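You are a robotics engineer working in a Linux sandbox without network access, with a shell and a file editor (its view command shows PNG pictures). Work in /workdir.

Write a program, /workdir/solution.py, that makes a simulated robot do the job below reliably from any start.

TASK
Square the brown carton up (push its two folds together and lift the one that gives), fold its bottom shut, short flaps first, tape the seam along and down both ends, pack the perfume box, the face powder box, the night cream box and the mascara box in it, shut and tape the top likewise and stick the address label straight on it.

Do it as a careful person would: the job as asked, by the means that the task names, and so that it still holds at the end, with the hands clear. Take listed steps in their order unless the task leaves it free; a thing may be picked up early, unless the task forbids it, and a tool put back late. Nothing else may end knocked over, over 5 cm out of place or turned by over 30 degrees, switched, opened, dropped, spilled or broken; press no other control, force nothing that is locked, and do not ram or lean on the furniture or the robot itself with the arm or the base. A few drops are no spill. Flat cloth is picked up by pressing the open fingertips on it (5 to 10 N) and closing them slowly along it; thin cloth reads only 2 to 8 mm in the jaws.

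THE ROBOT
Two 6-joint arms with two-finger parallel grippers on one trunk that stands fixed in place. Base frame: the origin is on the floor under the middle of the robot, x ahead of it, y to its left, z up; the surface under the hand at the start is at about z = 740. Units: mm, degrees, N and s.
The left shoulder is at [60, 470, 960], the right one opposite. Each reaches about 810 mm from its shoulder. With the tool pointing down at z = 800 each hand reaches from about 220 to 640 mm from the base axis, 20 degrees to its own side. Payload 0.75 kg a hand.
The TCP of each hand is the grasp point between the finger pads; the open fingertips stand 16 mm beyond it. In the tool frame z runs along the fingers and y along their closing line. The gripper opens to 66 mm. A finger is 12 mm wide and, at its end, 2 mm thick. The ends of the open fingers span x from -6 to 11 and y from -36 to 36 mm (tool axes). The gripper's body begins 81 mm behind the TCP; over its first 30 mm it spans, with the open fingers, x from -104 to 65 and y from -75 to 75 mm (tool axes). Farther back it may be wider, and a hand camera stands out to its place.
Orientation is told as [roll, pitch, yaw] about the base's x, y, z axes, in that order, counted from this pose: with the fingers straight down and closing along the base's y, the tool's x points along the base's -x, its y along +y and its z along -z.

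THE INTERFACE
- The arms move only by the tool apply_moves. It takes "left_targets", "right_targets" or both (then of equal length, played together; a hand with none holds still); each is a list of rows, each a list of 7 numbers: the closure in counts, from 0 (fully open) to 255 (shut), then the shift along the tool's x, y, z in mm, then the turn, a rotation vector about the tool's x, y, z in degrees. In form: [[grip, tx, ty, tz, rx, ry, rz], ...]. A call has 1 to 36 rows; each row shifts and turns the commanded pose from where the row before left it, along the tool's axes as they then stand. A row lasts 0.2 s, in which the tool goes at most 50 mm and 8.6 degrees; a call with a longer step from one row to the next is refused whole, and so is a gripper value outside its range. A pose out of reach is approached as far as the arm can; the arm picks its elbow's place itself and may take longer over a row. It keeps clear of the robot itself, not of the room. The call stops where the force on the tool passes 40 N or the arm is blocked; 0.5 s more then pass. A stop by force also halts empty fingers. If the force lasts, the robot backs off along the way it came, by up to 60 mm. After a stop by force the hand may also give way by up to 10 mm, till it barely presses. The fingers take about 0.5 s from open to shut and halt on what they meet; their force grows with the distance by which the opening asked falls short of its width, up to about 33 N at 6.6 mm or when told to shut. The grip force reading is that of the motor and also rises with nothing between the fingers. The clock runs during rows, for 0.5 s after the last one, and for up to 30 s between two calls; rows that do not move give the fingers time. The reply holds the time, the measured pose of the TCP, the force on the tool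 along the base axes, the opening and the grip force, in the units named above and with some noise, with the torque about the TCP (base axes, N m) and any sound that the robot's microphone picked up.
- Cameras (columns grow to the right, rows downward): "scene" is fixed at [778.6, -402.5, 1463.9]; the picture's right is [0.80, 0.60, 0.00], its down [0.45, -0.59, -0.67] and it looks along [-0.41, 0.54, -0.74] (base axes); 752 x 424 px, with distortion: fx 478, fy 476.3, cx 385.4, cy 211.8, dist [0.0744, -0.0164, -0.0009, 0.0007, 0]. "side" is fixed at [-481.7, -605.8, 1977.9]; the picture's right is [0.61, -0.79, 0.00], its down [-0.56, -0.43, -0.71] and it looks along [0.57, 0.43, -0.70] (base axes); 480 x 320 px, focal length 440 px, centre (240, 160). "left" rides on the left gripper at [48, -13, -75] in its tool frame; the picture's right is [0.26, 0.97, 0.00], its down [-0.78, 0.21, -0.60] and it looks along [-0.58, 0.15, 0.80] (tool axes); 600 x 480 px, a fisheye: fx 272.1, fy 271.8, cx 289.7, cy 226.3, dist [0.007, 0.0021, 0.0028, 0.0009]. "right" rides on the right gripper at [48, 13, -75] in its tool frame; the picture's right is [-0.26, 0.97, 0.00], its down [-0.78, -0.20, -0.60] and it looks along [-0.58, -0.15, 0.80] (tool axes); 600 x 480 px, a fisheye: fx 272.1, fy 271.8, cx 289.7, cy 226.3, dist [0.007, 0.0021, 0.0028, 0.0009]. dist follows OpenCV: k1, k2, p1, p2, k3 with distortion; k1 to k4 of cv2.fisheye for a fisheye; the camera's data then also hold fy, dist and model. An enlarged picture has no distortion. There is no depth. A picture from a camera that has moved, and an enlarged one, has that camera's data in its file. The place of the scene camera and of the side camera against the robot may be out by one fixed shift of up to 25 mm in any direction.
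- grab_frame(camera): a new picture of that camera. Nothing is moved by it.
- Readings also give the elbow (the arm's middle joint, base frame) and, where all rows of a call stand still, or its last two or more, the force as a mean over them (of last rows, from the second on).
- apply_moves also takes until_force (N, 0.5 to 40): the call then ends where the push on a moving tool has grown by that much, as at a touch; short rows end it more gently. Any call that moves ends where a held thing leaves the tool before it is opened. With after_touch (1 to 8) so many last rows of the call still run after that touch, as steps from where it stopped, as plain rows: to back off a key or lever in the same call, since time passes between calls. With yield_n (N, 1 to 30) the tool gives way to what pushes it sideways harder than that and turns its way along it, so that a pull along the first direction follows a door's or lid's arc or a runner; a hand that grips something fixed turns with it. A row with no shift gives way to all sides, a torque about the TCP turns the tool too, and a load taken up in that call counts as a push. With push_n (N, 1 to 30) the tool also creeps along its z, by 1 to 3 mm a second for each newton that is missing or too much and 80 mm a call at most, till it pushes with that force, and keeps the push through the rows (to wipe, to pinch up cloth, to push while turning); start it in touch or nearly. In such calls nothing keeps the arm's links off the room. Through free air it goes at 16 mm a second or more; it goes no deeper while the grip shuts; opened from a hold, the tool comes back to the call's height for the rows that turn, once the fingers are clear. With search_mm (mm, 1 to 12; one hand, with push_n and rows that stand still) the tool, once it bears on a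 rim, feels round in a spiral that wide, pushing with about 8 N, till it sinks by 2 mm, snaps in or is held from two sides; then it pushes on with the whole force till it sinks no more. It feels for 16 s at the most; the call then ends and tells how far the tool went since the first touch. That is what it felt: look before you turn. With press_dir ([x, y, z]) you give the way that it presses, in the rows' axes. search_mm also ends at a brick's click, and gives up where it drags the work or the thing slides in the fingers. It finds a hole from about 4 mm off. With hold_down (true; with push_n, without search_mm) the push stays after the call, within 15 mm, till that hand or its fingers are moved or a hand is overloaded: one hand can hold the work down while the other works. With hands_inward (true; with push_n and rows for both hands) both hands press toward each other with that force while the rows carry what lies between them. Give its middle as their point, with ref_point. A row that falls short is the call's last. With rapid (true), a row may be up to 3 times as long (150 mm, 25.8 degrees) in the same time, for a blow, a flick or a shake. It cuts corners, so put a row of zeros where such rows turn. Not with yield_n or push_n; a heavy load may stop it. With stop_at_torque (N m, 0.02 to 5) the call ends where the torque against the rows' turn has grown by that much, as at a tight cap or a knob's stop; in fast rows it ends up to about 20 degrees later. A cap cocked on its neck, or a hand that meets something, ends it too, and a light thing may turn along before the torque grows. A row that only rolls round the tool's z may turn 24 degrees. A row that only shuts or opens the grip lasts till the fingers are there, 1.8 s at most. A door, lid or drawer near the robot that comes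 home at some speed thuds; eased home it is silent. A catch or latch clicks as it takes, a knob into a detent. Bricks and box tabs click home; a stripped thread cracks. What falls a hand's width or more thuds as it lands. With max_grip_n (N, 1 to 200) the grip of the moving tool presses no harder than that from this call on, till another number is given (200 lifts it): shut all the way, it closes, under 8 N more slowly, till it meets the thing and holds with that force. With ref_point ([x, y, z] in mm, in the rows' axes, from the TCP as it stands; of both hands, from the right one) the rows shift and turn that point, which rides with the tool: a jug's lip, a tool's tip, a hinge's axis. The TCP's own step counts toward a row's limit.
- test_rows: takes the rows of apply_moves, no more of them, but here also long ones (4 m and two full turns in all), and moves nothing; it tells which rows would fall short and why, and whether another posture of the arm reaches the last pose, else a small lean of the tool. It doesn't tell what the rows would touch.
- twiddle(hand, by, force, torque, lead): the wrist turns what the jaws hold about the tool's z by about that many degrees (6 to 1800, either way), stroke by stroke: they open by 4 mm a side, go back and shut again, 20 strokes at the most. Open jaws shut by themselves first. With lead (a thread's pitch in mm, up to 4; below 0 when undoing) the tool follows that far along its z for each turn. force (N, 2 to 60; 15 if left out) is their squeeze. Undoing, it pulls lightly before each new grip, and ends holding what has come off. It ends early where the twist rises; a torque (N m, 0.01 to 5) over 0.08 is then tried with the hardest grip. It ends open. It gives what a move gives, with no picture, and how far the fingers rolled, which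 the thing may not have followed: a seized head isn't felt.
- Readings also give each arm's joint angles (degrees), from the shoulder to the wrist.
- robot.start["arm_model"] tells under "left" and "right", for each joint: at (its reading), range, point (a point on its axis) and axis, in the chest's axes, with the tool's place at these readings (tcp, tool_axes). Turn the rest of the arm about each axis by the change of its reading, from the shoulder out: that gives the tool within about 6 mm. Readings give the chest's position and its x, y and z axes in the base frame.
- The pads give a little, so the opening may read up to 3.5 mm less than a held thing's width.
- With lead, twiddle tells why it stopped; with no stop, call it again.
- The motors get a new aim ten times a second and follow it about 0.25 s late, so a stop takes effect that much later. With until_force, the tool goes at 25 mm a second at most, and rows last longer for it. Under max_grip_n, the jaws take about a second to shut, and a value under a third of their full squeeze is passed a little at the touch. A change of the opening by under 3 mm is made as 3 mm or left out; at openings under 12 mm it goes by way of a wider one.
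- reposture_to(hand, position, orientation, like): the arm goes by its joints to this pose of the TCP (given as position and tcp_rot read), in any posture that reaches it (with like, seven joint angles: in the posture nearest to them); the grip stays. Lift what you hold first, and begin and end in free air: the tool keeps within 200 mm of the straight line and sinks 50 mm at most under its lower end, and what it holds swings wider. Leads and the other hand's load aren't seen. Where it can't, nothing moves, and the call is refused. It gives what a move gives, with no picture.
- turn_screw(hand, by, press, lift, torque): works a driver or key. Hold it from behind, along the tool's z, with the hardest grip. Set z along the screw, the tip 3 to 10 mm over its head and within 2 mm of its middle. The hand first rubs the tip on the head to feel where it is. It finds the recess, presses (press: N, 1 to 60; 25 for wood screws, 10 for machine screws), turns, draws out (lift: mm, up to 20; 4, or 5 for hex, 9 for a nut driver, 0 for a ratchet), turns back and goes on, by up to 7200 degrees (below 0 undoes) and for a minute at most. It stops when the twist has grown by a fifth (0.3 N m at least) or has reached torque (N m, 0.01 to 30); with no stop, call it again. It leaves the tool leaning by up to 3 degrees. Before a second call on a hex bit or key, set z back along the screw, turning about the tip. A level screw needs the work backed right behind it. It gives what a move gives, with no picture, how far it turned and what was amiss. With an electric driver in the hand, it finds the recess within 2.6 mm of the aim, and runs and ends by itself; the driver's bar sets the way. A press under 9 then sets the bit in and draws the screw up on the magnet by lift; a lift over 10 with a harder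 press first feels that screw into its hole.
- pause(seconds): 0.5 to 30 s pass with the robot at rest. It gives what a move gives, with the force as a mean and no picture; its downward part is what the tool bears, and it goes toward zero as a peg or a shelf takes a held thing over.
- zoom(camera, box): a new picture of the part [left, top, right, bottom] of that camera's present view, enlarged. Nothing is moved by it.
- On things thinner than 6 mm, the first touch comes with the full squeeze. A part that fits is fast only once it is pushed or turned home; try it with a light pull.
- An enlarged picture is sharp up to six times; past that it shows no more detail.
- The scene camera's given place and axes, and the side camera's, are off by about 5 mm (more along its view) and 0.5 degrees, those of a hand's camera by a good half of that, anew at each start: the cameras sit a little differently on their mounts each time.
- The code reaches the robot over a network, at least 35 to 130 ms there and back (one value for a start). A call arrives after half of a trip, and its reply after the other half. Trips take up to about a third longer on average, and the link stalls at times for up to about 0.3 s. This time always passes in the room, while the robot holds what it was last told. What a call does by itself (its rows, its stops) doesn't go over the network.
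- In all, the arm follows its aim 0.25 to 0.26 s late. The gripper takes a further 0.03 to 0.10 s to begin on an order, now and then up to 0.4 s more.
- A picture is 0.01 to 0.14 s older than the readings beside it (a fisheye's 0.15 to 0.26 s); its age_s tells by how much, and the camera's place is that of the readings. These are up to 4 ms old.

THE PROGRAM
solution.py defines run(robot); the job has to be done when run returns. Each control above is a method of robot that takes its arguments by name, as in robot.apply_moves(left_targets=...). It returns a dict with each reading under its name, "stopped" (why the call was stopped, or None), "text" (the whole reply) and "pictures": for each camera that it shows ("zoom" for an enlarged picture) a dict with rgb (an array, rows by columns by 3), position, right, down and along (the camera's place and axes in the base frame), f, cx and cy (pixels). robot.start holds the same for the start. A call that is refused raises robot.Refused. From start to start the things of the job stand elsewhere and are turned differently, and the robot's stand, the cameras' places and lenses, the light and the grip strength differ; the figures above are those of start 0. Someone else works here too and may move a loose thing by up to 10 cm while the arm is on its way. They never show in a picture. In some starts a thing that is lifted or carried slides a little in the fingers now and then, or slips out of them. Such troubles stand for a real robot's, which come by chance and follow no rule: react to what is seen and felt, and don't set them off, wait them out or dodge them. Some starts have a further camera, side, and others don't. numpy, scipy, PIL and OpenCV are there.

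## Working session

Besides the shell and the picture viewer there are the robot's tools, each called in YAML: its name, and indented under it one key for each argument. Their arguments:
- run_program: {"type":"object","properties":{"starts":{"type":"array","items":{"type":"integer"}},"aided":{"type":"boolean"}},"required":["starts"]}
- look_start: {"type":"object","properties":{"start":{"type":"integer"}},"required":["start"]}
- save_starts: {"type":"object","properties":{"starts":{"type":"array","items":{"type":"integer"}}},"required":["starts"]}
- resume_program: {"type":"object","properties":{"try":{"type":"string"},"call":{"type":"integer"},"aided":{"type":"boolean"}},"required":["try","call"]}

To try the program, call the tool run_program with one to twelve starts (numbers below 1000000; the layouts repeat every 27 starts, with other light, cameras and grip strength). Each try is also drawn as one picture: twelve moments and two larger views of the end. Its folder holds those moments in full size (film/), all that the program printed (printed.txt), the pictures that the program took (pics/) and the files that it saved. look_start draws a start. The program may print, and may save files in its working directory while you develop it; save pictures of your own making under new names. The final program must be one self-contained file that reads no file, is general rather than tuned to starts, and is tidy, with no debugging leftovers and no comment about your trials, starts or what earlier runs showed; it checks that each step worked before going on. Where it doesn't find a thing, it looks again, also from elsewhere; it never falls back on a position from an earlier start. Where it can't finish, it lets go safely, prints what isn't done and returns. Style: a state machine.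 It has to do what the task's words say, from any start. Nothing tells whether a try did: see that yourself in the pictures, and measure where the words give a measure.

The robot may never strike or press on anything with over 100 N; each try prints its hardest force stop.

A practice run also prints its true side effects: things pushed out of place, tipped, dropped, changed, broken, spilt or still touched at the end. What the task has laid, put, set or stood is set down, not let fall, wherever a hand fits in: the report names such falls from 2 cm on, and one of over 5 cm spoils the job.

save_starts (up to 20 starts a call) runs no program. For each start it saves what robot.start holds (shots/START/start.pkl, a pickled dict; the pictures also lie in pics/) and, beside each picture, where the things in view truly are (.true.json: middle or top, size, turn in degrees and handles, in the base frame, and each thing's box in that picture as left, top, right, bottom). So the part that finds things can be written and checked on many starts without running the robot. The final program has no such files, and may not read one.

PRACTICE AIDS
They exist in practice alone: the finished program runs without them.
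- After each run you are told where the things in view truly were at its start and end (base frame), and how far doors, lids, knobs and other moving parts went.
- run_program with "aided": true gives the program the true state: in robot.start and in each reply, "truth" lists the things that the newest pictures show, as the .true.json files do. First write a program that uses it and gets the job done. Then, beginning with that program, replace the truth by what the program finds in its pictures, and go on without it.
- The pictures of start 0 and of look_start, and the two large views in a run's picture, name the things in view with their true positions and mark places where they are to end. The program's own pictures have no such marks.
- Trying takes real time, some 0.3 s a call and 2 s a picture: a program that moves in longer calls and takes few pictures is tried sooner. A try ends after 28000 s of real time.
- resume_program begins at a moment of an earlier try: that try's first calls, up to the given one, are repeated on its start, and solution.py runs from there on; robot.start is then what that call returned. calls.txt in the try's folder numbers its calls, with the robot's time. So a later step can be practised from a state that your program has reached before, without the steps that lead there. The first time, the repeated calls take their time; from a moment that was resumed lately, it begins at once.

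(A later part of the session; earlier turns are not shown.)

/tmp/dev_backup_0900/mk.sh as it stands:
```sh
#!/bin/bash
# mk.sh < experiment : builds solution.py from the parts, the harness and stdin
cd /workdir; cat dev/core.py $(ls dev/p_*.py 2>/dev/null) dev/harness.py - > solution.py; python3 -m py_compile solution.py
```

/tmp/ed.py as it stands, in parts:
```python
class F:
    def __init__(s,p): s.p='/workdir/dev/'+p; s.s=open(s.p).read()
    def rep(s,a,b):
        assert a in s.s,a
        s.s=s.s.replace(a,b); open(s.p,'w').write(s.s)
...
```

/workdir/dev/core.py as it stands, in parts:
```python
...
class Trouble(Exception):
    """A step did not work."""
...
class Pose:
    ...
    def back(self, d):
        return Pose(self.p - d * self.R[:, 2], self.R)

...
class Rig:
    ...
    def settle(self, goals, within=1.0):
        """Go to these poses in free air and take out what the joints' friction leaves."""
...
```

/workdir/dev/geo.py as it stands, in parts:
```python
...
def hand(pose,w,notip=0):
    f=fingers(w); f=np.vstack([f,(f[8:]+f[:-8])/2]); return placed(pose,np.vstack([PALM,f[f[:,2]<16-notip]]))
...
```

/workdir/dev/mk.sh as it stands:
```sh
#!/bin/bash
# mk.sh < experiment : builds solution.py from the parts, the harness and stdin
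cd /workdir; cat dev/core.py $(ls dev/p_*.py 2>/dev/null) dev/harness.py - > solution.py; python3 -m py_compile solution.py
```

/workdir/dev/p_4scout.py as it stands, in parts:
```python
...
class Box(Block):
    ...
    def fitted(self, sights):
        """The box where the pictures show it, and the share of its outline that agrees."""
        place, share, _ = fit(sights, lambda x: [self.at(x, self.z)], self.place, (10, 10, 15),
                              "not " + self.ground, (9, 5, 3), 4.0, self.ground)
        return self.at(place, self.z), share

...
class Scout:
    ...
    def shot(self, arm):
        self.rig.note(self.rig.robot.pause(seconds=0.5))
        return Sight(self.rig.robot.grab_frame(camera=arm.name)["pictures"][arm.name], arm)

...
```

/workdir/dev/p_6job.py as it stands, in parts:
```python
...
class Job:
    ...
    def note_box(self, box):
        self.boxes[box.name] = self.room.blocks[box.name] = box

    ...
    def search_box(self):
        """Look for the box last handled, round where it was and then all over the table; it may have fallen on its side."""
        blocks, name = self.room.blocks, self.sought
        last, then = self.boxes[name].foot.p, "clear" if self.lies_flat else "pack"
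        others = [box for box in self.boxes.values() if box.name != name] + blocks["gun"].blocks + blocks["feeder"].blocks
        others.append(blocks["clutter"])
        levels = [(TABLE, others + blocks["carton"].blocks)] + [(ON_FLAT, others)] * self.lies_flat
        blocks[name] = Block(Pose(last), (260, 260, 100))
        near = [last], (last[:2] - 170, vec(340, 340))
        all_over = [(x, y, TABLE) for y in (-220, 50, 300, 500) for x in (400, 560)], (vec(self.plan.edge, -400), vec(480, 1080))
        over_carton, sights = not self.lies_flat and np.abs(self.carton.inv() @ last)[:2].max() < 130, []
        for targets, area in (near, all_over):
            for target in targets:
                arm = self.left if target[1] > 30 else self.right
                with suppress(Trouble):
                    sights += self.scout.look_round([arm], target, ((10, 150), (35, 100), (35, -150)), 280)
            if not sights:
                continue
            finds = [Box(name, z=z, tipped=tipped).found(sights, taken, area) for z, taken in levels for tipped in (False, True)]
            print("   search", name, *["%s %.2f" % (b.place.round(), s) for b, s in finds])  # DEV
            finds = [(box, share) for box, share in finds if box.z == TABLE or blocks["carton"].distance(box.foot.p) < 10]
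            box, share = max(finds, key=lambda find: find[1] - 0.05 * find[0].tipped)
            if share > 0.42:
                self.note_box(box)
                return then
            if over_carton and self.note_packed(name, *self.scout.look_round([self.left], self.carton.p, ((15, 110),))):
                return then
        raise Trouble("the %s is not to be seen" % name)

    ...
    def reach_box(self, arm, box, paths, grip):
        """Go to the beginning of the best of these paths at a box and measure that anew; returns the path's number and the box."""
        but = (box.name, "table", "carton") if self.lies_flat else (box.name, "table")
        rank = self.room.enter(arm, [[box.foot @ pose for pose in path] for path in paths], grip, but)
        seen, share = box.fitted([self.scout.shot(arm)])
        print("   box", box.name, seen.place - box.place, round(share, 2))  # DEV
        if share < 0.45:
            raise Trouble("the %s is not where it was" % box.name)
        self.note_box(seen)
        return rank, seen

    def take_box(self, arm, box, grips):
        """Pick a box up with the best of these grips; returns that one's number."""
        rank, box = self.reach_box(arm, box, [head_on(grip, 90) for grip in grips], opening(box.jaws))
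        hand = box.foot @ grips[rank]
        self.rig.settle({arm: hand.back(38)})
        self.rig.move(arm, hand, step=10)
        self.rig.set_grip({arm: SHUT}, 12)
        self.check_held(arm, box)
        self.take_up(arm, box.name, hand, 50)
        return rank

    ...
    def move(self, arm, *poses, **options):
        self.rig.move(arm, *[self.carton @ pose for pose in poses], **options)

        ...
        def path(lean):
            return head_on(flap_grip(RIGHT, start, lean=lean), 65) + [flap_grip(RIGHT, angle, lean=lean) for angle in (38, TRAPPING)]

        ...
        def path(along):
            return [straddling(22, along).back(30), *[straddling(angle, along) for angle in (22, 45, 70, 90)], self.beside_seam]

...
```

```bash
cd /workdir; python3 - <<'E'
import sys; sys.path.insert(0,'/workdir/dev')
from ed import F
f=F('p_6job.py')
f.rep('''        seen, share = box.fitted([self.scout.shot(arm)])
        print("   box", box.name, seen.place - box.place, round(share, 2))  # DEV
        if share < 0.45:
            raise Trouble("the %s is not where it was" % box.name)
        self.note_box(seen)
        return rank, seen
''','''        self.note_box(self.see_box(arm, box, 0.45))
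        return rank, self.boxes[box.name]

    def see_box(self, arm, box, least):
        """The box as this hand's camera shows it; at least this share of its outline must agree."""
        seen, share = box.fitted([self.scout.shot(arm)])
        print("   box", box.name, seen.place - box.place, round(share, 2))  # DEV
        if share < least:
            raise Trouble("the %s is not where it was" % box.name)
        return seen
''')
f.rep('''        self.rig.settle({arm: hand.back(38)})
        self.rig.move(arm, hand, step=10)
''','''        self.rig.settle({arm: hand.back(38)})
        if not self.troubles[self.state]:
            self.see_box(arm, box, 0.35)
        self.rig.move(arm, hand, step=10)
''')
E
cat dev/ed.py; grep -n "see_box" dev/p_6job.py; grep -v "^---" runs/156_start254/printed.txt | grep -n -A22 "== pack" | head -70 | cut -c1-170
```

```text
class F:
    def __init__(s,p): s.p='/workdir/dev/'+p; s.s=open(s.p).read()
    def rep(s,a,b):
        assert a in s.s,a
        s.s=s.s.replace(a,b); open(s.p,'w').write(s.s)
    def span(s,a,b,new):
        i=s.s.index(a); j=s.s.index(b,i+1) if b else len(s.s); s.s=s.s[:i]+new+s.s[j:]; open(s.p,'w').write(s.s)
194:        self.note_box(self.see_box(arm, box, 0.45))
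197:    def see_box(self, arm, box, least):
211:            self.see_box(arm, box, 0.35)
170:== pack (call 658, 1119 s)
171-   carton [366.6  43.9  22.3  90.8 -46.   -0.1 -37.6   0.8] 0.94 [0.3 0.4 0.2 0.3 0.8 0.5 0.7 1.5]
172-  true-seen [-355.7   98.7 -787.4] [  0.    0.  -22.3] ft=-38
173-   enter left 1 [  34.    6.  124.   -0.   50. -139.] [  34.   20.  127.   -0.   33. -139.] 17
174-   box perfume box [-0.7  0.2 -0.4] 0.95
175-   [684 stop: stopped in row 4 (left hand): the force on the tool passed its limit a]
176-pack: stopped in row 4 (left hand): the force on the tool passed its limit at 42 N (the readings are from after the stop); the commanded pose is now the measured one
177-  T  [365.  46. 788.] hd 23.0 up 1.00 bb=90 fb=90 ft=-38 lb=90 lw=90 rb=90 rt=0 rw=90
178-== back_off (call 687, 1169 s)
179-== search_box (call 689, 1172 s)
180-   search perfume box [368. 215.  98.] 0.35 [384. 237.  17.] 0.45
181:== pack (call 701, 1196 s)
182-   carton [366.6  44.1  22.3  90.9 -46.1   0.2 -37.7   0.8] 0.94 [0.3 0.4 0.2 0.3 0.8 0.5 0.7 1.6]
183-  true-seen [-355.9   98.3 -787.4] [  0.    0.  -22.3] ft=-38
184-   enter left 5 [  21.   39.   74.   17.   89. -145.] [  25.   42.   87.   19.   74. -148.] 24
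185-   box perfume box [-1.8  0.4  1.8] 0.58
186-pack: the perfume box is not in the left hand
187-  T  [366.  46. 788.] hd 23.0 up 1.00 bb=90 bw=90 fb=90 ft=-38 lb=90 rb=90 rt=0 rw=90
188-== back_off (call 725, 1239 s)
189-== search_box (call 728, 1243 s)
190-   search perfume box [382. 234.   9.] 0.94 [384. 235.  18.] 0.52
191:== pack (call 740, 1266 s)
192-   carton [366.5  44.1  22.3  90.9 -46.    0.  -37.6   0.8] 0.94 [0.3 0.4 0.2 0.3 0.8 0.5 0.6 1.6]
193-  true-seen [-355.8   98.2 -787.4] [  0.    0.  -22.3] ft=-38
194-   enter left 7 [  22.   50.   60.   18.  102. -151.] [  25.   49.   78.   19.   85. -153.] 18
195-   box perfume box [-1.  -0.2 -0.2] 0.96
196-   best [355.  300.   10.1] [208.  10.  12.  11.  14.] face powder box
197-   enter left 0 [ 51.  10. 142. -77.  32. 130.] [ 51.  21. 142. -94.  31. 150.] 19
198:== pack (call 773, 1330 s)
199-   carton [366.7  44.   22.3  90.9 -45.9   0.1 -37.6   0.9] 0.94 [0.3 0.4 0.2 0.3 0.8 0.5 0.6 1.4]
200-  true-seen [-355.9   98.6 -787.4] [  0.    0.  -22.3] ft=-38
201-   enter left 1 [  32.    7.  123.   -0.   51. -138.] [  32.   20.  126.   -0.   34. -138.] 11
202-   box perfume box [ 1.5  0.9 -0.6] 0.95
203-   enter left 0 [56. 35. 58.  0. 87. 78.] [56. 46. 72.  0. 61. 78.] 101
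204-   inside perfume box 0.74
205:== pack (call 808, 1399 s)
206-   enter left 1 [ 32.   5. 128. -18.  51. 115.] [ 28.  19. 132. -25.  34. 121.] 66
207-   box face powder box [-2.3  1.9  0.1] 0.96
208-   enter left 0 [ 54.  36.  58. -14.  82.  78.] [ 54.  48.  71. -16.  59.  85.] 140
209-   inside face powder box 1.15
210:== pack (call 832, 1433 s)
211-   enter left 1 [  6.  -0. 134. -17.  51. 116.] [  1.  15. 138. -26.  32. 123.] 27
212-   box night cream box [ 1.7  1.6 -0.3] 0.96
213-   enter left 0 [ 54.  36.  57. -14.  83.  78.] [ 54.  45.  71. -15.  62.  84.] 145
214-   inside night cream box 1.01
215:== pack (call 857, 1471 s)
216-   enter left 0 [-14.  16. 110.  -0.  54. -38.] [-14.  28. 113.  -0.  39. -38.] 53
217-   box mascara box [-0.7  2.3 -2.7] 0.77
218-   enter left 0 [56. 35. 59.  0. 86. 78.] [56. 44. 72.  0. 65. 78.] 108
219-   inside mascara box 1.06
220:== pack (call 879, 1507 s)
221-== crease_flaps (call 880, 1508 s)
222-   carton [366.6  44.   22.3  90.9 -45.8   0.4 -37.5   0.9] 0.94 [0.3 0.4 0.2 0.3 0.8 0.5 0.7 1.5]
223-  true-seen [-355.9   98.4 -787.4] [  0.    0.  -22.3] ft=-38
224-   enter left 0 [65. 23. 82.  2. 62. -3.] [ 56.  25.  80.  18.  65. -15.] 82
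225-   flap 2.2
226-  R creased moved [-1.  2. -0.] [0. 0. 0.] bt=-45 ft=-38 lt=14 lw=90 rt=0 l [-1. -2.  0.] F[ 0. -3.  3.] w2.2
227-   enter left 0 [ 42.  33.  65.   5.  70. -26.] [ 50.  28.  75. -11.  60. -15.] 153
228-   flap 2.4
229-  R creased moved [-1.  0. -0.] [-0. -0.  1.] bt=-45 ft=-38 lt=11 rt=14 l [-1. -0. -0.] F[-3.  5.  4.] w2.2
230-== fold_short_flaps (call 915, 1565 s)
231-   carton [365.   43.4  22.   90.9 -46.1  11.8 -37.6  12.2] 0.93 [0.3 0.4 0.2 0.3 0.8 0.5 0.6 1.7]
232-  true-seen [-354.7   96.6 -787.4] [  0.   0. -22.] ft=-38
233-   enter left 0 [ 44.  31.  67.   3.  75. 156.] [ 52.  34.  85.   3.  54. 162.] 130
234-   enter right 0 [ 85.  20.  99. -60.  51.  98.] [ 78.  37.  94. -72.  41. 110.] 9
235-  R short moved [-0.  2. -0.] [0. 0. 0.] ft=-38 lt=83 lw=90 rt=89 l [4. 1. 1.] F[ 1. -1. -2.] w66.0 r [-0.  3.  3.] F[ 4.  4. -1.] w0.0
236-== hold_short_flaps (call 943, 1618 s)
237-   edges [ nan 12.8]
238-   edges [-25.8  31.2]
239-  R R off moved [-0.  2. -0.] [-0.  0.  0.] ft=-38 lt=93 lw=90 rt=93 l [ 2.  1. -3.] F[1. 1. 5.] w66.0 r [-1. -1. -3.] F[ 3.  5. -2.] w0.0
```

```bash
cd /workdir; python3 - <<'E'
import sys; sys.path.insert(0,'/workdir/dev')
from ed import F
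f=F('p_6job.py')
f.rep('''                self.note_box(box)
                return then
            if over_carton''','''                self.note_box(box)
                if share < 0.6 and np.linalg.norm(box.foot.p - last) > 25 and not self.troubles["search_box"]:
                    raise Trouble("the %s needs a closer look" % name)
                return then
            if over_carton''')
E
(echo "END='crease_flaps'"; cat dev/std.txt) | dev/mk.sh
```

```text
(no output)
```

resume_program:
  try: "156_start254"
  call: 658
  aided: true

```text
start 254: the program ran to its end; ended at 1456 s after 200 calls; force stops 0; side effects: none; picture: runs/158_start254/film.png
truly, at the start (base frame, mm): brown carton middle [377.0, 81.0, 742.0], turned -69.0 degrees; perfume box middle [342.0, 295.0, 757.0], turned 98.0 degrees; brown carton inside top [341.0, 67.0, 813.0], turned -69.0 degrees; face powder box middle [348.0, -249.0, 752.0], turned -32.0 degrees; night cream box middle [442.0, 302.0, 758.0], turned -68.0 degrees; mascara box middle [474.0, -225.0, 751.0], turned -97.0 degrees; address label middle [552.0, -228.0, 815.0], turned -81.0 degrees; brown carton back bottom flap middle [352.0, -79.0, 751.0], turned to 0.0 degrees (shut 90.0, open 0.0); brown carton left top flap middle [439.0, 137.0, 748.0], turned to 0.0 degrees (shut 90.0, open 0.0); brown carton left wall middle [367.0, 109.0, 748.0], turned to 2.0 degrees (shut 90.0, open 0.0); brown carton back wall middle [428.0, -49.0, 751.0], turned to 178.0 degrees (shut 90.0, open 0.0); brown carton front top flap middle [453.0, 110.0, 742.0], turned to 0.0 degrees (shut 90.0, open 0.0); brown carton left bottom flap middle [294.0, 81.0, 748.0], turned to 0.0 degrees (shut 90.0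, open 0.0); brown carton front bottom flap middle [302.0, 52.0, 742.0], turned to 0.0 degrees (shut 90.0, open 0.0); brown carton back top flap middle [504.0, -20.0, 751.0], turned to 0.0 degrees (shut 90.0, open 0.0); red tape gun middle [513.0, 454.0, 769.0], turned -7.0 degrees
truly, at the end (base frame, mm): brown carton middle [337.0, 112.0, 787.0], turned 23.0 degrees; perfume box middle [334.0, 33.0, 764.0], turned 113.0 degrees; brown carton inside top [365.0, 46.0, 748.0], turned 23.0 degrees; face powder box middle [407.0, 63.0, 759.0], turned 23.0 degrees; night cream box middle [407.0, 63.0, 789.0], turned -67.0 degrees; mascara box middle [334.0, 32.0, 792.0], turned 113.0 degrees; address label middle [552.0, -228.0, 815.0], turned -81.0 degrees; brown carton left top flap middle [272.0, 6.0, 865.0], turned to 0.4 degrees (shut 90.0, open 0.0); brown carton front top flap middle [329.0, 132.0, 861.0], turned to -37.5 degrees (shut 90.0, open 0.0); brown carton back top flap middle [404.0, -44.0, 858.0], turned to -45.1 degrees (shut 90.0, open 0.0); brown carton right top flap middle [459.0, 85.0, 865.0], turned to 0.1 degrees (shut 90.0, open 0.0); brown carton back wall middle [394.0, -20.0, 787.0], turned to 90.4 degrees (shut 90.0, open 0.0); brown carton left wall middle [272.0, 6.0, 787.0], turned to 89.6 degrees (shut 90.0, open 0.0); brown carton right wall middle [459.0, 85.0, 787.0], turned to 89.6 degrees (shut 90.0, open 0.0); brown carton left bottom flap middle [305.0, 20.0, 745.0], turned to 89.7 degrees (shut 90.0, open 0.0); brown carton front bottom flap middle [351.0, 79.0, 742.0], turned to 90.0 degrees (shut 90.0, open 0.0)
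truly, parts that move: brown carton back bottom flap turns from 90 (shut) to 0 (open) degrees: 0 at the start, -1.8 to 90.3 on the way, 90 at the end; brown carton left top flap turns from 90 (shut) to 0 (open) degrees: 0 at the start, 0 to 0.4 on the way, 0.4 at the end; brown carton left wall turns from 90 (shut) to 0 (open) degrees: 2 at the start, 2 to 135 on the way, 89.6 at the end; brown carton back wall turns from 90 (shut) to 0 (open) degrees: 178 at the start, 45 to 178 on the way, 90.4 at the end; brown carton front top flap turns from 90 (shut) to 0 (open) degrees: 0 at the start, -84.6 to 0.9 on the way, -37.5 at the end; brown carton left bottom flap turns from 90 (shut) to 0 (open) degrees: 0 at the start, 0 to 91.6 on the way, 89.7 at the end; brown carton front bottom flap turns from 90 (shut) to 0 (open) degrees: 0 at the start, -1.5 to 90.3 on the way, 90 at the end; brown carton back top flap turns from 90 (shut) to 0 (open) degrees: 0 at the start, -80.7 to 1.8 on the way, -45.1 at the end
   inside night cream box 0.82
== pack (call 832, 1414 s)
   enter left 0 [-14.  16. 110.  -0.  54. -38.] [-14.  28. 113.  -0.  39. -38.] 53
   box mascara box [-0.8  2.3 -3.1] 0.78
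   box mascara box [-0.1 -0.  -0.1] 0.86
   enter left 0 [56. 35. 59.  0. 86. 78.] [56. 44. 72.  0. 65. 78.] 108
   inside mascara box 1.11
== pack (call 857, 1454 s)
== end at crease_flaps (call 858, 1456 s) 2 to do
------------------------------------------------------------------------------------------------------------------------------------------------------------------------------------------------------------------------------------------------------------------------------------------------------------------------------------------------------------------------------------------------------------------------------------------------------------------------------------------------------------------------------------------------------------------------------------------------------------------------------------------------------------------------------------------------------------------------------------------------------------------------------------------------------------------------------------------------------------------------------------------------------------------------------------------------------------------------------------------------------------------------------------------------------------------------------------------------------------------------------------------------------------------------------------------------------------------------------------------------------------------------------------------------------------------------------------------------------------------------------------------------------------------------------------------------------------------------------------------------------------------------------------------------------------------------------------------------------------------------------------------------------------------------------------------------------------------------------------------------------------------------------------------------------------------------------------------------------------------------------------------------------------------------------------------------------------------------------------------------------------------------------------------------------------------------------------------------------------------------------------------------------------------------------------
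```

```bash
cd /workdir; rm -f runs/158_start254/snap_*; grep -v "^---" runs/158_start254/printed.txt | grep -v "enter\|true-seen\|carton \[" | cut -c1-150; cat dev/final.sh; dev/final.sh; wc solution.py; grep -c DEV solution.py
```

```text
restored (np.float64(0.466686152913522), '/workdir/runs/156_start254/snap_658.key', 658, 1119.2)
== pack (call 658, 1119 s)
   box perfume box [-0.3  0.1 -0.2] 0.95
   box perfume box [0. 0. 0.] 0.0
pack: the perfume box is not where it was
  T  [365.  46. 788.] hd 23.0 up 1.00 bb=90 fb=90 ft=-38 lb=90 lw=90 rb=90 rt=0 rw=90
== back_off (call 684, 1164 s)
== search_box (call 686, 1167 s)
   search perfume box [362. 220.  97.] 0.32 [376. 246.   8.] 0.52
search_box: the perfume box needs a closer look
  T  [0. 0. 0.] hd 0.0 up 1.00 ft=-38
== back_off (call 700, 1190 s)
== search_box (call 701, 1191 s)
   search perfume box [377. 240.   9.] 0.88 [376. 245.   8.] 0.65
== pack (call 712, 1207 s)
   box perfume box [-1.1 -0.5 -0.6] 0.96
   best [355.  300.   10.1] [208.  10.  12.  11.  14.] face powder box
== pack (call 745, 1270 s)
   box perfume box [-1.   0.2 -0.5] 0.95
   box perfume box [-0.2 -0.3  1. ] 0.93
   inside perfume box 0.76
== pack (call 783, 1340 s)
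   box face powder box [-2.7  1.8  0. ] 0.96
   box face powder box [-0.2 -0.1 -0. ] 0.96
   inside face powder box 1.06
== pack (call 807, 1376 s)
   box night cream box [ 1.5  1.4 -0.2] 0.96
   box night cream box [ 0.1 -0.1 -0.2] 0.96
   inside night cream box 0.82
== pack (call 832, 1414 s)
   box mascara box [-0.8  2.3 -3.1] 0.78
   box mascara box [-0.1 -0.  -0.1] 0.86
   inside mascara box 1.11
== pack (call 857, 1454 s)
== end at crease_flaps (call 858, 1456 s) 2 to do
#!/bin/bash
# builds the clean solution.py
cd /workdir; cat dev/core.py $(ls dev/p_*.py) | grep -v "# DEV" | sed 's/; self.share = best\[0\]//' > solution.py; python3 -m py_compile solution.py; cp solution.py dev/final_latest.txt
  2792  17725 140534 solution.py
0
```

run_program:
  starts: [300,311,322,333,344,355]

```text
start 300: the program ran to its end; ended at 1058 s after 574 calls; force stops 0; side effects: none; picture: runs/159_start300/film.png
truly, at the start (base frame, mm): brown carton middle [338.0, 114.0, 742.0], turned -90.0 degrees; perfume box middle [330.0, 335.0, 757.0], turned 33.0 degrees; brown carton inside top [299.0, 114.0, 813.0], turned -90.0 degrees; face powder box middle [339.0, -241.0, 752.0], turned 61.0 degrees; night cream box middle [463.0, 367.0, 758.0], turned -73.0 degrees; mascara box middle [582.0, -60.0, 751.0], turned -133.0 degrees; address label middle [416.0, -238.0, 815.0], turned -77.0 degrees; brown carton back wall middle [339.0, -26.0, 751.0], turned to 178.0 degrees (shut 90.0, open 0.0); brown carton right wall middle [339.0, -56.0, 744.0], turned to 2.0 degrees (shut 90.0, open 0.0); brown carton back top flap middle [420.0, -26.0, 751.0], turned to 0.0 degrees (shut 90.0, open 0.0); brown carton right top flap middle [416.0, -56.0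, 744.0], turned to -0.0 degrees (shut 90.0, open 0.0); brown carton back bottom flap middle [257.0, -26.0, 751.0], turned to 0.0 degrees (shut 90.0, open 0.0); brown carton right bottom flap middle [261.0, -56.0, 744.0], turned to -0.0 degrees (shut 90.0, open 0.0); brown carton left wall middle [338.0, 144.0, 748.0], turned to 2.0 degrees (shut 90.0, open 0.0); brown carton left top flap middle [416.0, 144.0, 748.0], turned to 0.0 degrees (shut 90.0, open 0.0); label feeder middle [477.0, -224.0, 777.0], turned -77.0 degrees
truly, at the end (base frame, mm): brown carton middle [373.0, 161.0, 856.0], turned -159.0 degrees; perfume box middle [330.0, 335.0, 757.0], turned 33.0 degrees; face powder box middle [283.0, 450.0, 752.0], turned -95.0 degrees; night cream box middle [453.0, 344.0, 758.0], turned -76.0 degrees; mascara box middle [331.0, 526.0, 752.0], turned 102.0 degrees; address label middle [416.0, -238.0, 815.0], turned -77.0 degrees; pink sponge pack middle [405.0, -360.0, 785.0], turned -90.0 degrees; hook rack sign middle [345.0, -575.0, 766.0], turned -90.0 degrees; purple sponge pack middle [305.0, -360.0, 785.0], turned -90.0 degrees; red tape gun middle [509.0, 396.0, 791.0], turned -12.0 degrees; brown carton front bottom flap middle [383.0, 135.0, 924.0], turned to 51.8 degrees (shut 90.0, open 0.0); orange sponge pack middle [505.0, -360.0, 785.0], turned -90.0 degrees; hook rack base middle [465.0, -575.0, 751.0], turned -90.0 degrees; notched bar middle [280.0, -575.0, 749.0], turned -90.0 degrees; brown carton left bottom flap middle [459.0, 117.0, 900.0], turned to 87.5 degrees (shut 90.0, open 0.0); label feeder middle [477.0, -224.0, 777.0], turned -77.0 degrees
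truly, parts that move: brown carton back wall turns from 90 (shut) to 0 (open) degrees: 178 at the start, 45 to 178 on the way, 91 at the end; brown carton right wall turns from 90 (shut) to 0 (open) degrees: 2 at the start, 2 to 135 on the way, 89 at the end; brown carton back top flap turns from 90 (shut) to 0 (open) degrees: 0 at the start, -0.1 to 1 on the way, 0.3 at the end; brown carton right top flap turns from 90 (shut) to 0 (open) degrees: -0 at the start, -0 to -0 on the way, 0 at the end; brown carton back bottom flap turns from 90 (shut) to 0 (open) degrees: 0 at the start, -1.5 to 90.3 on the way, 52.2 at the end; brown carton right bottom flap turns from 90 (shut) to 0 (open) degrees: -0 at the start, -0.6 to 101.5 on the way, 87.6 at the end; brown carton left wall turns from 90 (shut) to 0 (open) degrees: 2 at the start, 2 to 135 on the way, 89 at the end; brown carton left top flap turns from 90 (shut) to 0 (open) degrees: 0 at the start, 0 to 0 on the way, -0 at the end
start_tape: the tape has not caught
take_gun: stopped in row 1 (left hand): the held thing left the tool; the commanded pose is now the measured one
take_gun: no room for the left hand
take_gun: no room for the left hand
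take_gun: no room for the left hand
take_gun: the tape gun does not stay in sight
Not done: shut and tape its bottom; pack the perfume box; pack the face powder box; pack the night cream box; pack the mascara box; shut and tape its top; stick the label straight on it

start 311: the program ran to its end; ended at 1919 s after 1110 calls; force stops 0; side effects: none; picture: runs/159_start311/film.png
truly, at the start (base frame, mm): perfume box middle [368.0, 316.0, 757.0], turned 109.0 degrees; brown carton inside top [421.0, 155.0, 813.0], turned -92.0 degrees; face powder box middle [327.0, -143.0, 752.0], turned 36.0 degrees; night cream box middle [483.0, 352.0, 758.0], turned -146.0 degrees; mascara box middle [469.0, -139.0, 751.0], turned 75.0 degrees; address label middle [564.0, -217.0, 815.0], turned -115.0 degrees; brown carton left bottom flap middle [384.0, 186.0, 748.0], turned to 0.0 degrees (shut 90.0, open 0.0); brown carton front bottom flap middle [379.0, 156.0, 742.0], turned to 0.0 degrees (shut 90.0, open 0.0); brown carton left wall middle [462.0, 184.0, 748.0], turned to 2.0 degrees (shut 90.0, open 0.0); brown carton back bottom flap middle [376.0, 17.0, 751.0], turned to 0.0 degrees (shut 90.0, open 0.0); brown carton right bottom flap middle [379.0, -14.0, 744.0], turned to -0.0 degrees (shut 90.0, open 0.0); brown carton left top flap middle [539.0, 182.0, 748.0], turned to 0.0 degrees (shut 90.0, open 0.0); brown carton front top flap middle [542.0, 152.0, 742.0], turned to 0.0 degrees (shut 90.0, open 0.0); brown carton back wall middle [457.0, 14.0, 751.0], turned to 178.0 degrees (shut 90.0, open 0.0); brown carton right wall middle [456.0, -16.0, 744.0], turned to 2.0 degrees (shut 90.0, open 0.0); brown carton back top flap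 middle [538.0, 12.0, 751.0], turned to 0.0 degrees (shut 90.0, open 0.0)
truly, at the end (base frame, mm): brown carton middle [343.0, 140.0, 787.0], turned 21.0 degrees; brown carton inside top [369.0, 73.0, 748.0], turned 21.0 degrees; face powder box middle [412.0, 90.0, 759.0], turned 111.0 degrees; night cream box middle [411.0, 89.0, 789.0], turned -159.0 degrees; mascara box middle [337.0, 62.0, 792.0], turned -68.0 degrees; address label middle [380.0, 41.0, 835.0], turned -69.0 degrees; red tape gun middle [452.0, 496.0, 769.0], turned -1.0 degrees; purple sponge pack middle [355.0, -360.0, 785.0], turned -90.0 degrees; hook rack sign middle [395.0, -575.0, 766.0], turned -90.0 degrees; pink sponge pack middle [455.0, -360.0, 785.0], turned -90.0 degrees; notched bar middle [330.0, -575.0, 749.0], turned -90.0 degrees; orange sponge pack middle [555.0, -360.0, 785.0], turned -90.0 degrees; hook rack base middle [515.0, -575.0, 751.0], turned -90.0 degrees
truly, parts that move: brown carton left bottom flap turns from 90 (shut) to 0 (open) degrees: 0 at the start, 0 to 94.3 on the way, 89.7 at the end; brown carton front bottom flap turns from 90 (shut) to 0 (open) degrees: 0 at the start, -1.5 to 90.3 on the way, 90 at the end; brown carton left wall turns from 90 (shut) to 0 (open) degrees: 2 at the start, 2 to 135 on the way, 89.3 at the end; brown carton back bottom flap turns from 90 (shut) to 0 (open) degrees: 0 at the start, -1.5 to 90.3 on the way, 90 at the end; brown carton right bottom flap turns from 90 (shut) to 0 (open) degrees: -0 at the start, -1.5 to 99.8 on the way, 89.7 at the end; brown carton left top flap turns from 90 (shut) to 0 (open) degrees: 0 at the start, 0 to 99.5 on the way, 89.8 at the end; brown carton front top flap turns from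 90 (shut) to 0 (open) degrees: 0 at the start, -83.2 to 90.3 on the way, 90.2 at the end; brown carton back wall turns from 90 (shut) to 0 (open) degrees: 178 at the start, 45 to 178 on the way, 90.7 at the end
The carton is packed, taped and labelled.

start 322: the program ran to its end; ended at 1954 s after 1152 calls; force stops 0; side effects: none; picture: runs/159_start322/film.png
truly, at the start (base frame, mm): brown carton middle [395.0, 105.0, 742.0], turned -90.0 degrees; perfume box middle [305.0, 270.0, 757.0], turned -90.0 degrees; brown carton inside top [355.0, 105.0, 813.0], turned -90.0 degrees; face powder box middle [548.0, -7.0, 752.0], turned 174.0 degrees; night cream box middle [411.0, 296.0, 758.0], turned 25.0 degrees; mascara box middle [359.0, -289.0, 751.0], turned -42.0 degrees; address label middle [513.0, -240.0, 815.0], turned -90.0 degrees; brown carton left wall middle [395.0, 135.0, 748.0], turned to 2.0 degrees (shut 90.0, open 0.0); brown carton left bottom flap middle [318.0, 135.0, 748.0], turned to 0.0 degrees (shut 90.0, open 0.0); brown carton left top flap middle [472.0, 135.0, 748.0], turned to 0.0 degrees (shut 90.0, open 0.0); brown carton front bottom flap middle [314.0, 105.0, 742.0], turned to 0.0 degrees (shut 90.0, open 0.0); brown carton front top flap middle [476.0, 105.0, 742.0], turned to 0.0 degrees (shut 90.0, open 0.0); brown carton back bottom flap middle [314.0, -35.0, 751.0], turned to 0.0 degrees (shut 90.0, open 0.0); brown carton right bottom flap middle [318.0, -65.0, 744.0], turned to -0.0 degrees (shut 90.0, open 0.0); red tape gun middle [424.0, 410.0, 769.0], turned 0.0 degrees; brown carton back wall middle [395.0, -35.0, 751.0], turned to 178.0 degrees (shut 90.0, open 0.0)
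truly, at the end (base frame, mm): brown carton middle [353.0, 168.0, 787.0], turned 23.0 degrees; perfume box middle [351.0, 92.0, 764.0], turned -67.0 degrees; brown carton inside top [381.0, 102.0, 748.0], turned 23.0 degrees; face powder box middle [423.0, 119.0, 759.0], turned 23.0 degrees; night cream box middle [425.0, 122.0, 789.0], turned 23.0 degrees; mascara box middle [351.0, 90.0, 792.0], turned 112.0 degrees; address label middle [393.0, 71.0, 835.0], turned -67.0 degrees; pink sponge pack middle [405.0, -410.0, 785.0], turned -90.0 degrees; purple sponge pack middle [305.0, -410.0, 785.0], turned -90.0 degrees; red tape gun middle [426.0, 412.0, 769.0], turned 1.0 degrees; orange sponge pack middle [505.0, -410.0, 785.0], turned -90.0 degrees; hook rack sign middle [345.0, -625.0, 766.0], turned -90.0 degrees; hook rack base middle [465.0, -625.0, 751.0], turned -90.0 degrees; notched bar middle [280.0, -625.0, 749.0], turned -90.0 degrees; brown carton front top flap middle [367.0, 135.0, 833.0], turned to 90.1 degrees (shut 90.0, open 0.0)
truly, parts that move: brown carton left wall turns from 90 (shut) to 0 (open) degrees: 2 at the start, 2 to 135 on the way, 88.9 at the end; brown carton left bottom flap turns from 90 (shut) to 0 (open) degrees: 0 at the start, 0 to 93.8 on the way, 89.7 at the end; brown carton left top flap turns from 90 (shut) to 0 (open) degrees: 0 at the start, -0.7 to 95.8 on the way, 89.8 at the end; brown carton front bottom flap turns from 90 (shut) to 0 (open) degrees: 0 at the start, -1.5 to 90.3 on the way, 90 at the end; brown carton front top flap turns from 90 (shut) to 0 (open) degrees: 0 at the start, -85.5 to 90.3 on the way, 90.1 at the end; brown carton back bottom flap turns from 90 (shut) to 0 (open) degrees: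 0 at the start, -1.5 to 90.3 on the way, 90 at the end; brown carton right bottom flap turns from 90 (shut) to 0 (open) degrees: -0 at the start, -0.4 to 104.6 on the way, 89.7 at the end; brown carton back wall turns from 90 (shut) to 0 (open) degrees: 178 at the start, 45 to 178 on the way, 91.1 at the end
The carton is packed, taped and labelled.

start 333: the program ran to its end; ended at 1910 s after 1107 calls; force stops 0; side effects: none; picture: runs/159_start333/film.png
truly, at the start (base frame, mm): perfume box middle [349.0, 381.0, 757.0], turned -120.0 degrees; brown carton inside top [389.0, 172.0, 813.0], turned -35.0 degrees; face powder box middle [407.0, 5.0, 752.0], turned 70.0 degrees; night cream box middle [607.0, 295.0, 758.0], turned 169.0 degrees; mascara box middle [313.0, -43.0, 751.0], turned -38.0 degrees; address label middle [517.0, -128.0, 815.0], turned -53.0 degrees; brown carton left top flap middle [430.0, 286.0, 748.0], turned to 0.0 degrees (shut 90.0, open 0.0); brown carton left bottom flap middle [342.0, 158.0, 748.0], turned to 0.0 degrees (shut 90.0, open 0.0); brown carton front bottom flap middle [365.0, 138.0, 742.0], turned to 0.0 degrees (shut 90.0, open 0.0); brown carton left wall middle [386.0, 222.0, 748.0], turned to 2.0 degrees (shut 90.0, open 0.0); brown carton front top flap middle [457.0, 272.0, 742.0], turned to 0.0 degrees (shut 90.0, open 0.0); brown carton back bottom flap middle [480.0, 59.0, 751.0], turned to 0.0 degrees (shut 90.0, open 0.0); brown carton back top flap middle [572.0, 193.0, 751.0], turned to 0.0 degrees (shut 90.0, open 0.0); brown carton back wall middle [526.0, 126.0, 751.0], turned to 178.0 degrees (shut 90.0, open 0.0); label feeder middle [567.0, -90.0, 777.0], turned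 -53.0 degrees; purple sponge pack middle [355.0, -310.0, 785.0], turned -90.0 degrees
truly, at the end (base frame, mm): brown carton middle [364.0, 175.0, 787.0], turned 23.0 degrees; perfume box middle [368.0, 98.0, 764.0], turned -66.0 degrees; brown carton inside top [393.0, 109.0, 748.0], turned 23.0 degrees; face powder box middle [434.0, 126.0, 759.0], turned 23.0 degrees; night cream box middle [434.0, 128.0, 789.0], turned 113.0 degrees; mascara box middle [369.0, 101.0, 792.0], turned 114.0 degrees; address label middle [406.0, 77.0, 835.0], turned -65.0 degrees; hook rack sign middle [395.0, -525.0, 766.0], turned -90.0 degrees; notched bar middle [330.0, -525.0, 749.0], turned -90.0 degrees; purple sponge pack middle [355.0, -310.0, 785.0], turned -90.0 degrees; pink sponge pack middle [455.0, -310.0, 785.0], turned -90.0 degrees; hook rack base middle [515.0, -525.0, 751.0], turned -90.0 degrees; red tape gun middle [569.0, 497.0, 769.0], turned 2.0 degrees; orange sponge pack middle [555.0, -310.0, 785.0], turned -90.0 degrees; brown carton front top flap middle [378.0, 142.0, 833.0], turned to 90.1 degrees (shut 90.0, open 0.0); saddle hook middle [406.0, -725.0, 771.0], turned -90.0 degrees
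truly, parts that move: brown carton left top flap turns from 90 (shut) to 0 (open) degrees: 0 at the start, -0.3 to 101.2 on the way, 89.9 at the end; brown carton left bottom flap turns from 90 (shut) to 0 (open) degrees: 0 at the start, 0 to 95.1 on the way, 89.7 at the end; brown carton front bottom flap turns from 90 (shut) to 0 (open) degrees: 0 at the start, -1.5 to 90.3 on the way, 90 at the end; brown carton left wall turns from 90 (shut) to 0 (open) degrees: 2 at the start, 2 to 135 on the way, 89.2 at the end; brown carton front top flap turns from 90 (shut) to 0 (open) degrees: 0 at the start, -85.2 to 90.3 on the way, 90.1 at the end; brown carton back bottom flap turns from 90 (shut) to 0 (open) degrees: 0 at the start, -2 to 90.3 on the way, 90 at the end; brown carton back top flap turns from 90 (shut) to 0 (open) degrees: 0 at the start, -83.1 to 90.3 on the way, 90.2 at the end; brown carton back wall turns from 90 (shut) to 0 (open) degrees: 178 at the start, 45 to 178 on the way, 90.8 at the end
clear: stopped in row 4 (left hand): the held thing left the tool; the commanded pose is now the measured one
The carton is packed, taped and labelled.

start 344: the program ran to its end; ended at 2126 s after 1188 calls; force stops 0; side effects: none; picture: runs/159_start344/film.png
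truly, at the start (base frame, mm): brown carton middle [413.0, 106.0, 742.0], turned -7.0 degrees; perfume box middle [332.0, 394.0, 757.0], turned -4.0 degrees; brown carton inside top [408.0, 67.0, 813.0], turned -7.0 degrees; face powder box middle [372.0, -184.0, 752.0], turned -70.0 degrees; night cream box middle [455.0, 392.0, 758.0], turned -159.0 degrees; mascara box middle [458.0, -109.0, 751.0], turned -78.0 degrees; address label middle [592.0, -181.0, 815.0], turned -87.0 degrees; brown carton left bottom flap middle [374.0, 33.0, 748.0], turned to 0.0 degrees (shut 90.0, open 0.0); brown carton front bottom flap middle [403.0, 25.0, 742.0], turned to 0.0 degrees (shut 90.0, open 0.0); brown carton left wall middle [383.0, 110.0, 748.0], turned to 2.0 degrees (shut 90.0, open 0.0); brown carton left top flap middle [392.0, 186.0, 748.0], turned to 0.0 degrees (shut 90.0, open 0.0); brown carton front top flap middle [422.0, 187.0, 742.0], turned to 0.0 degrees (shut 90.0, open 0.0); purple sponge pack middle [355.0, -310.0, 785.0], turned -90.0 degrees; brown carton back bottom flap middle [542.0, 9.0, 751.0], turned to 0.0 degrees (shut 90.0, open 0.0); pink sponge pack middle [455.0, -310.0, 785.0], turned -90.0 degrees; brown carton back top flap middle [561.0, 170.0, 751.0], turned to 0.0 degrees (shut 90.0, open 0.0)
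truly, at the end (base frame, mm): brown carton middle [354.0, 153.0, 787.0], turned 20.0 degrees; perfume box middle [344.0, 74.0, 764.0], turned -69.0 degrees; face powder box middle [425.0, 102.0, 759.0], turned 110.0 degrees; night cream box middle [421.0, 102.0, 789.0], turned -160.0 degrees; mascara box middle [348.0, 75.0, 792.0], turned 110.0 degrees; address label middle [389.0, 50.0, 835.0], turned -70.0 degrees; hook rack sign middle [395.0, -525.0, 766.0], turned -90.0 degrees; notched bar middle [330.0, -525.0, 749.0], turned -90.0 degrees; purple sponge pack middle [355.0, -310.0, 785.0], turned -90.0 degrees; pink sponge pack middle [455.0, -310.0, 785.0], turned -90.0 degrees; hook rack base middle [515.0, -525.0, 751.0], turned -90.0 degrees; red tape gun middle [521.0, 549.0, 769.0], turned -14.0 degrees; orange sponge pack middle [555.0, -310.0, 785.0], turned -90.0 degrees; saddle hook middle [406.0, -725.0, 771.0], turned -90.0 degrees
truly, parts that move: brown carton left bottom flap turns from 90 (shut) to 0 (open) degrees: 0 at the start, 0 to 93.9 on the way, 89.7 at the end; brown carton front bottom flap turns from 90 (shut) to 0 (open) degrees: 0 at the start, -1.5 to 90.3 on the way, 90 at the end; brown carton left wall turns from 90 (shut) to 0 (open) degrees: 2 at the start, 2 to 135 on the way, 89.5 at the end; brown carton left top flap turns from 90 (shut) to 0 (open) degrees: 0 at the start, -1 to 97.1 on the way, 89.9 at the end; brown carton front top flap turns from 90 (shut) to 0 (open) degrees: 0 at the start, -84.3 to 90.3 on the way, 90.1 at the end; brown carton back bottom flap turns from 90 (shut) to 0 (open) degrees: 0 at the start, -1.5 to 90.3 on the way, 90 at the end; brown carton back top flap turns from 90 (shut)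 to 0 (open) degrees: 0 at the start, -83.8 to 90.3 on the way, 90.2 at the end; brown carton right bottom flap turns from 90 (shut) to 0 (open) degrees: -0 at the start, -0.7 to 99.3 on the way, 89.7 at the end
clear: stopped in row 7 (left hand): the held thing left the tool; the commanded pose is now the measured one
pack: the perfume box is not where it was
search_box: the perfume box needs a closer look
The carton is packed, taped and labelled.

start 355: the program ran to its end; ended at 1882 s after 1093 calls; force stops 0; side effects: none; picture: runs/159_start355/film.png
truly, at the start (base frame, mm): brown carton middle [340.0, 119.0, 742.0], turned -88.0 degrees; perfume box middle [358.0, 291.0, 757.0], turned -156.0 degrees; brown carton inside top [301.0, 117.0, 813.0], turned -88.0 degrees; face powder box middle [517.0, -293.0, 752.0], turned -156.0 degrees; night cream box middle [558.0, 190.0, 758.0], turned 104.0 degrees; mascara box middle [417.0, -221.0, 751.0], turned -9.0 degrees; address label middle [500.0, -143.0, 815.0], turned -95.0 degrees; brown carton back bottom flap middle [264.0, -24.0, 751.0], turned to 0.0 degrees (shut 90.0, open 0.0); brown carton right bottom flap middle [269.0, -54.0, 744.0], turned to -0.0 degrees (shut 90.0, open 0.0); brown carton back wall middle [345.0, -21.0, 751.0], turned to 178.0 degrees (shut 90.0, open 0.0); brown carton right wall middle [346.0, -52.0, 744.0], turned to 2.0 degrees (shut 90.0, open 0.0); brown carton left wall middle [339.0, 149.0, 748.0], turned to 2.0 degrees (shut 90.0, open 0.0); brown carton left bottom flap middle [262.0, 146.0, 748.0], turned to 0.0 degrees (shut 90.0, open 0.0); brown carton front bottom flap middle [259.0, 116.0, 742.0], turned to 0.0 degrees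 (shut 90.0, open 0.0); brown carton left top flap middle [417.0, 151.0, 748.0], turned to 0.0 degrees (shut 90.0, open 0.0); brown carton back top flap middle [427.0, -18.0, 751.0], turned to 0.0 degrees (shut 90.0, open 0.0)
truly, at the end (base frame, mm): brown carton middle [348.0, 170.0, 787.0], turned 21.0 degrees; perfume box middle [348.0, 92.0, 764.0], turned -69.0 degrees; brown carton inside top [373.0, 102.0, 748.0], turned 21.0 degrees; face powder box middle [417.0, 118.0, 759.0], turned 21.0 degrees; night cream box middle [416.0, 119.0, 789.0], turned 110.0 degrees; mascara box middle [349.0, 94.0, 792.0], turned 111.0 degrees; address label middle [387.0, 68.0, 835.0], turned -70.0 degrees; pink sponge pack middle [405.0, -410.0, 785.0], turned -90.0 degrees; purple sponge pack middle [305.0, -410.0, 785.0], turned -90.0 degrees; red tape gun middle [447.0, 445.0, 769.0], turned -3.0 degrees; orange sponge pack middle [505.0, -410.0, 785.0], turned -90.0 degrees; hook rack sign middle [345.0, -625.0, 766.0], turned -90.0 degrees; hook rack base middle [465.0, -625.0, 751.0], turned -90.0 degrees; notched bar middle [280.0, -625.0, 749.0], turned -90.0 degrees; brown carton front top flap middle [361.0, 136.0, 833.0], turned to 90.1 degrees (shut 90.0, open 0.0)
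truly, parts that move: brown carton back bottom flap turns from 90 (shut) to 0 (open) degrees: 0 at the start, -1.5 to 90.3 on the way, 90 at the end; brown carton right bottom flap turns from 90 (shut) to 0 (open) degrees: -0 at the start, -1.4 to 99.3 on the way, 89.7 at the end; brown carton back wall turns from 90 (shut) to 0 (open) degrees: 178 at the start, 45 to 178 on the way, 90.2 at the end; brown carton right wall turns from 90 (shut) to 0 (open) degrees: 2 at the start, 2 to 135 on the way, 89.8 at the end; brown carton left wall turns from 90 (shut) to 0 (open) degrees: 2 at the start, 2 to 135 on the way, 89.8 at the end; brown carton left bottom flap turns from 90 (shut) to 0 (open) degrees: 0 at the start, 0 to 95.6 on the way, 89.7 at the end; brown carton front bottom flap turns from 90 (shut) to 0 (open) degrees: 0 at the start, -1.5 to 90.3 on the way, 90 at the end; brown carton left top flap turns from 90 (shut) to 0 (open) degrees: 0 at the start, -0.3 to 98.1 on the way, 89.9 at the end
The carton is packed, taped and labelled.
```

```bash
cd /workdir; ls runs/159_start300 runs/159_start300/pics | tail -40; grep -n "" runs/159_start300/calls.txt | sed -n '455,575p' | cut -c1-170 | grep -v "grab_frame" | tail -75
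```

```text
557_left.json
557_left.png
562_left.json
562_left.png
565_left.json
565_left.png
568_left.json
568_left.png
572_left.json
572_left.png
576_left.json
576_left.png
579_left.json
579_left.png
582_left.json
582_left.png
586_left.json
586_left.png
590_left.json
590_left.png
593_left.json
593_left.png
596_left.json
596_left.png
600_left.json
600_left.png
605_left.json
605_left.png
608_left.json
608_left.png
611_left.json
611_left.png
615_left.json
615_left.png
619_left.json
619_left.png
622_left.json
622_left.png
625_left.json
625_left.png
476:476 909.5 s pause
478:478 910.6 s apply_moves
479:479 911.7 s pause
481:481 915.0 s apply_moves
482:482 917.8 s apply_moves
483:483 925.1 s apply_moves
484:484 928.0 s apply_moves
485:485 929.0 s apply_moves
486:486 930.8 s apply_moves
487:487 931.8 s pause
489:489 933.4 s apply_moves
490:490 934.5 s pause
492:492 936.0 s apply_moves
493:493 937.7 s apply_moves
494:494 943.3 s apply_moves
495:495 944.1 s apply_moves
496:496 944.8 s apply_moves
497:497 948.4 s apply_moves
498:498 949.6 s apply_moves
499:499 952.7 s pause
500:500 953.6 s apply_moves
501:501 955.6 s apply_moves
502:502 958.9 s apply_moves
503:503 960.4 s apply_moves
504:504 961.5 s pause
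506:506 963.8 s apply_moves
507:507 965.9 s apply_moves
508:508 967.0 s pause
510:510 968.5 s apply_moves
511:511 969.5 s pause
513:513 972.1 s apply_moves
514:514 973.1 s pause
516:516 974.8 s apply_moves
517:517 977.9 s apply_moves
518:518 978.9 s pause
520:520 982.0 s apply_moves
521:521 984.3 s apply_moves
522:522 985.3 s pause
524:524 987.2 s apply_moves
525:525 988.2 s pause
527:527 991.3 s apply_moves
528:528 992.3 s pause
530:530 994.6 s apply_moves
531:531 997.3 s apply_moves
532:532 998.4 s pause
534:534 1000.9 s apply_moves
535:535 1003.0 s apply_moves
536:536 1004.1 s pause
538:538 1005.8 s apply_moves
539:539 1006.8 s pause
541:541 1009.8 s apply_moves
542:542 1010.8 s pause
544:544 1013.1 s apply_moves
545:545 1015.8 s apply_moves
546:546 1016.8 s pause
548:548 1019.3 s apply_moves
549:549 1021.4 s apply_moves
550:550 1022.4 s pause
552:552 1024.1 s apply_moves
553:553 1025.1 s pause
555:555 1028.1 s apply_moves
556:556 1029.1 s pause
558:558 1031.4 s apply_moves
559:559 1034.4 s apply_moves
560:560 1035.5 s pause
562:562 1038.4 s apply_moves
563:563 1040.7 s apply_moves
564:564 1041.8 s pause
566:566 1043.7 s apply_moves
567:567 1044.7 s pause
569:569 1047.6 s apply_moves
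570:570 1048.7 s pause
572:572 1051.0 s apply_moves
573:573 1053.0 s apply_moves
574:574 1058.4 s apply_moves
```

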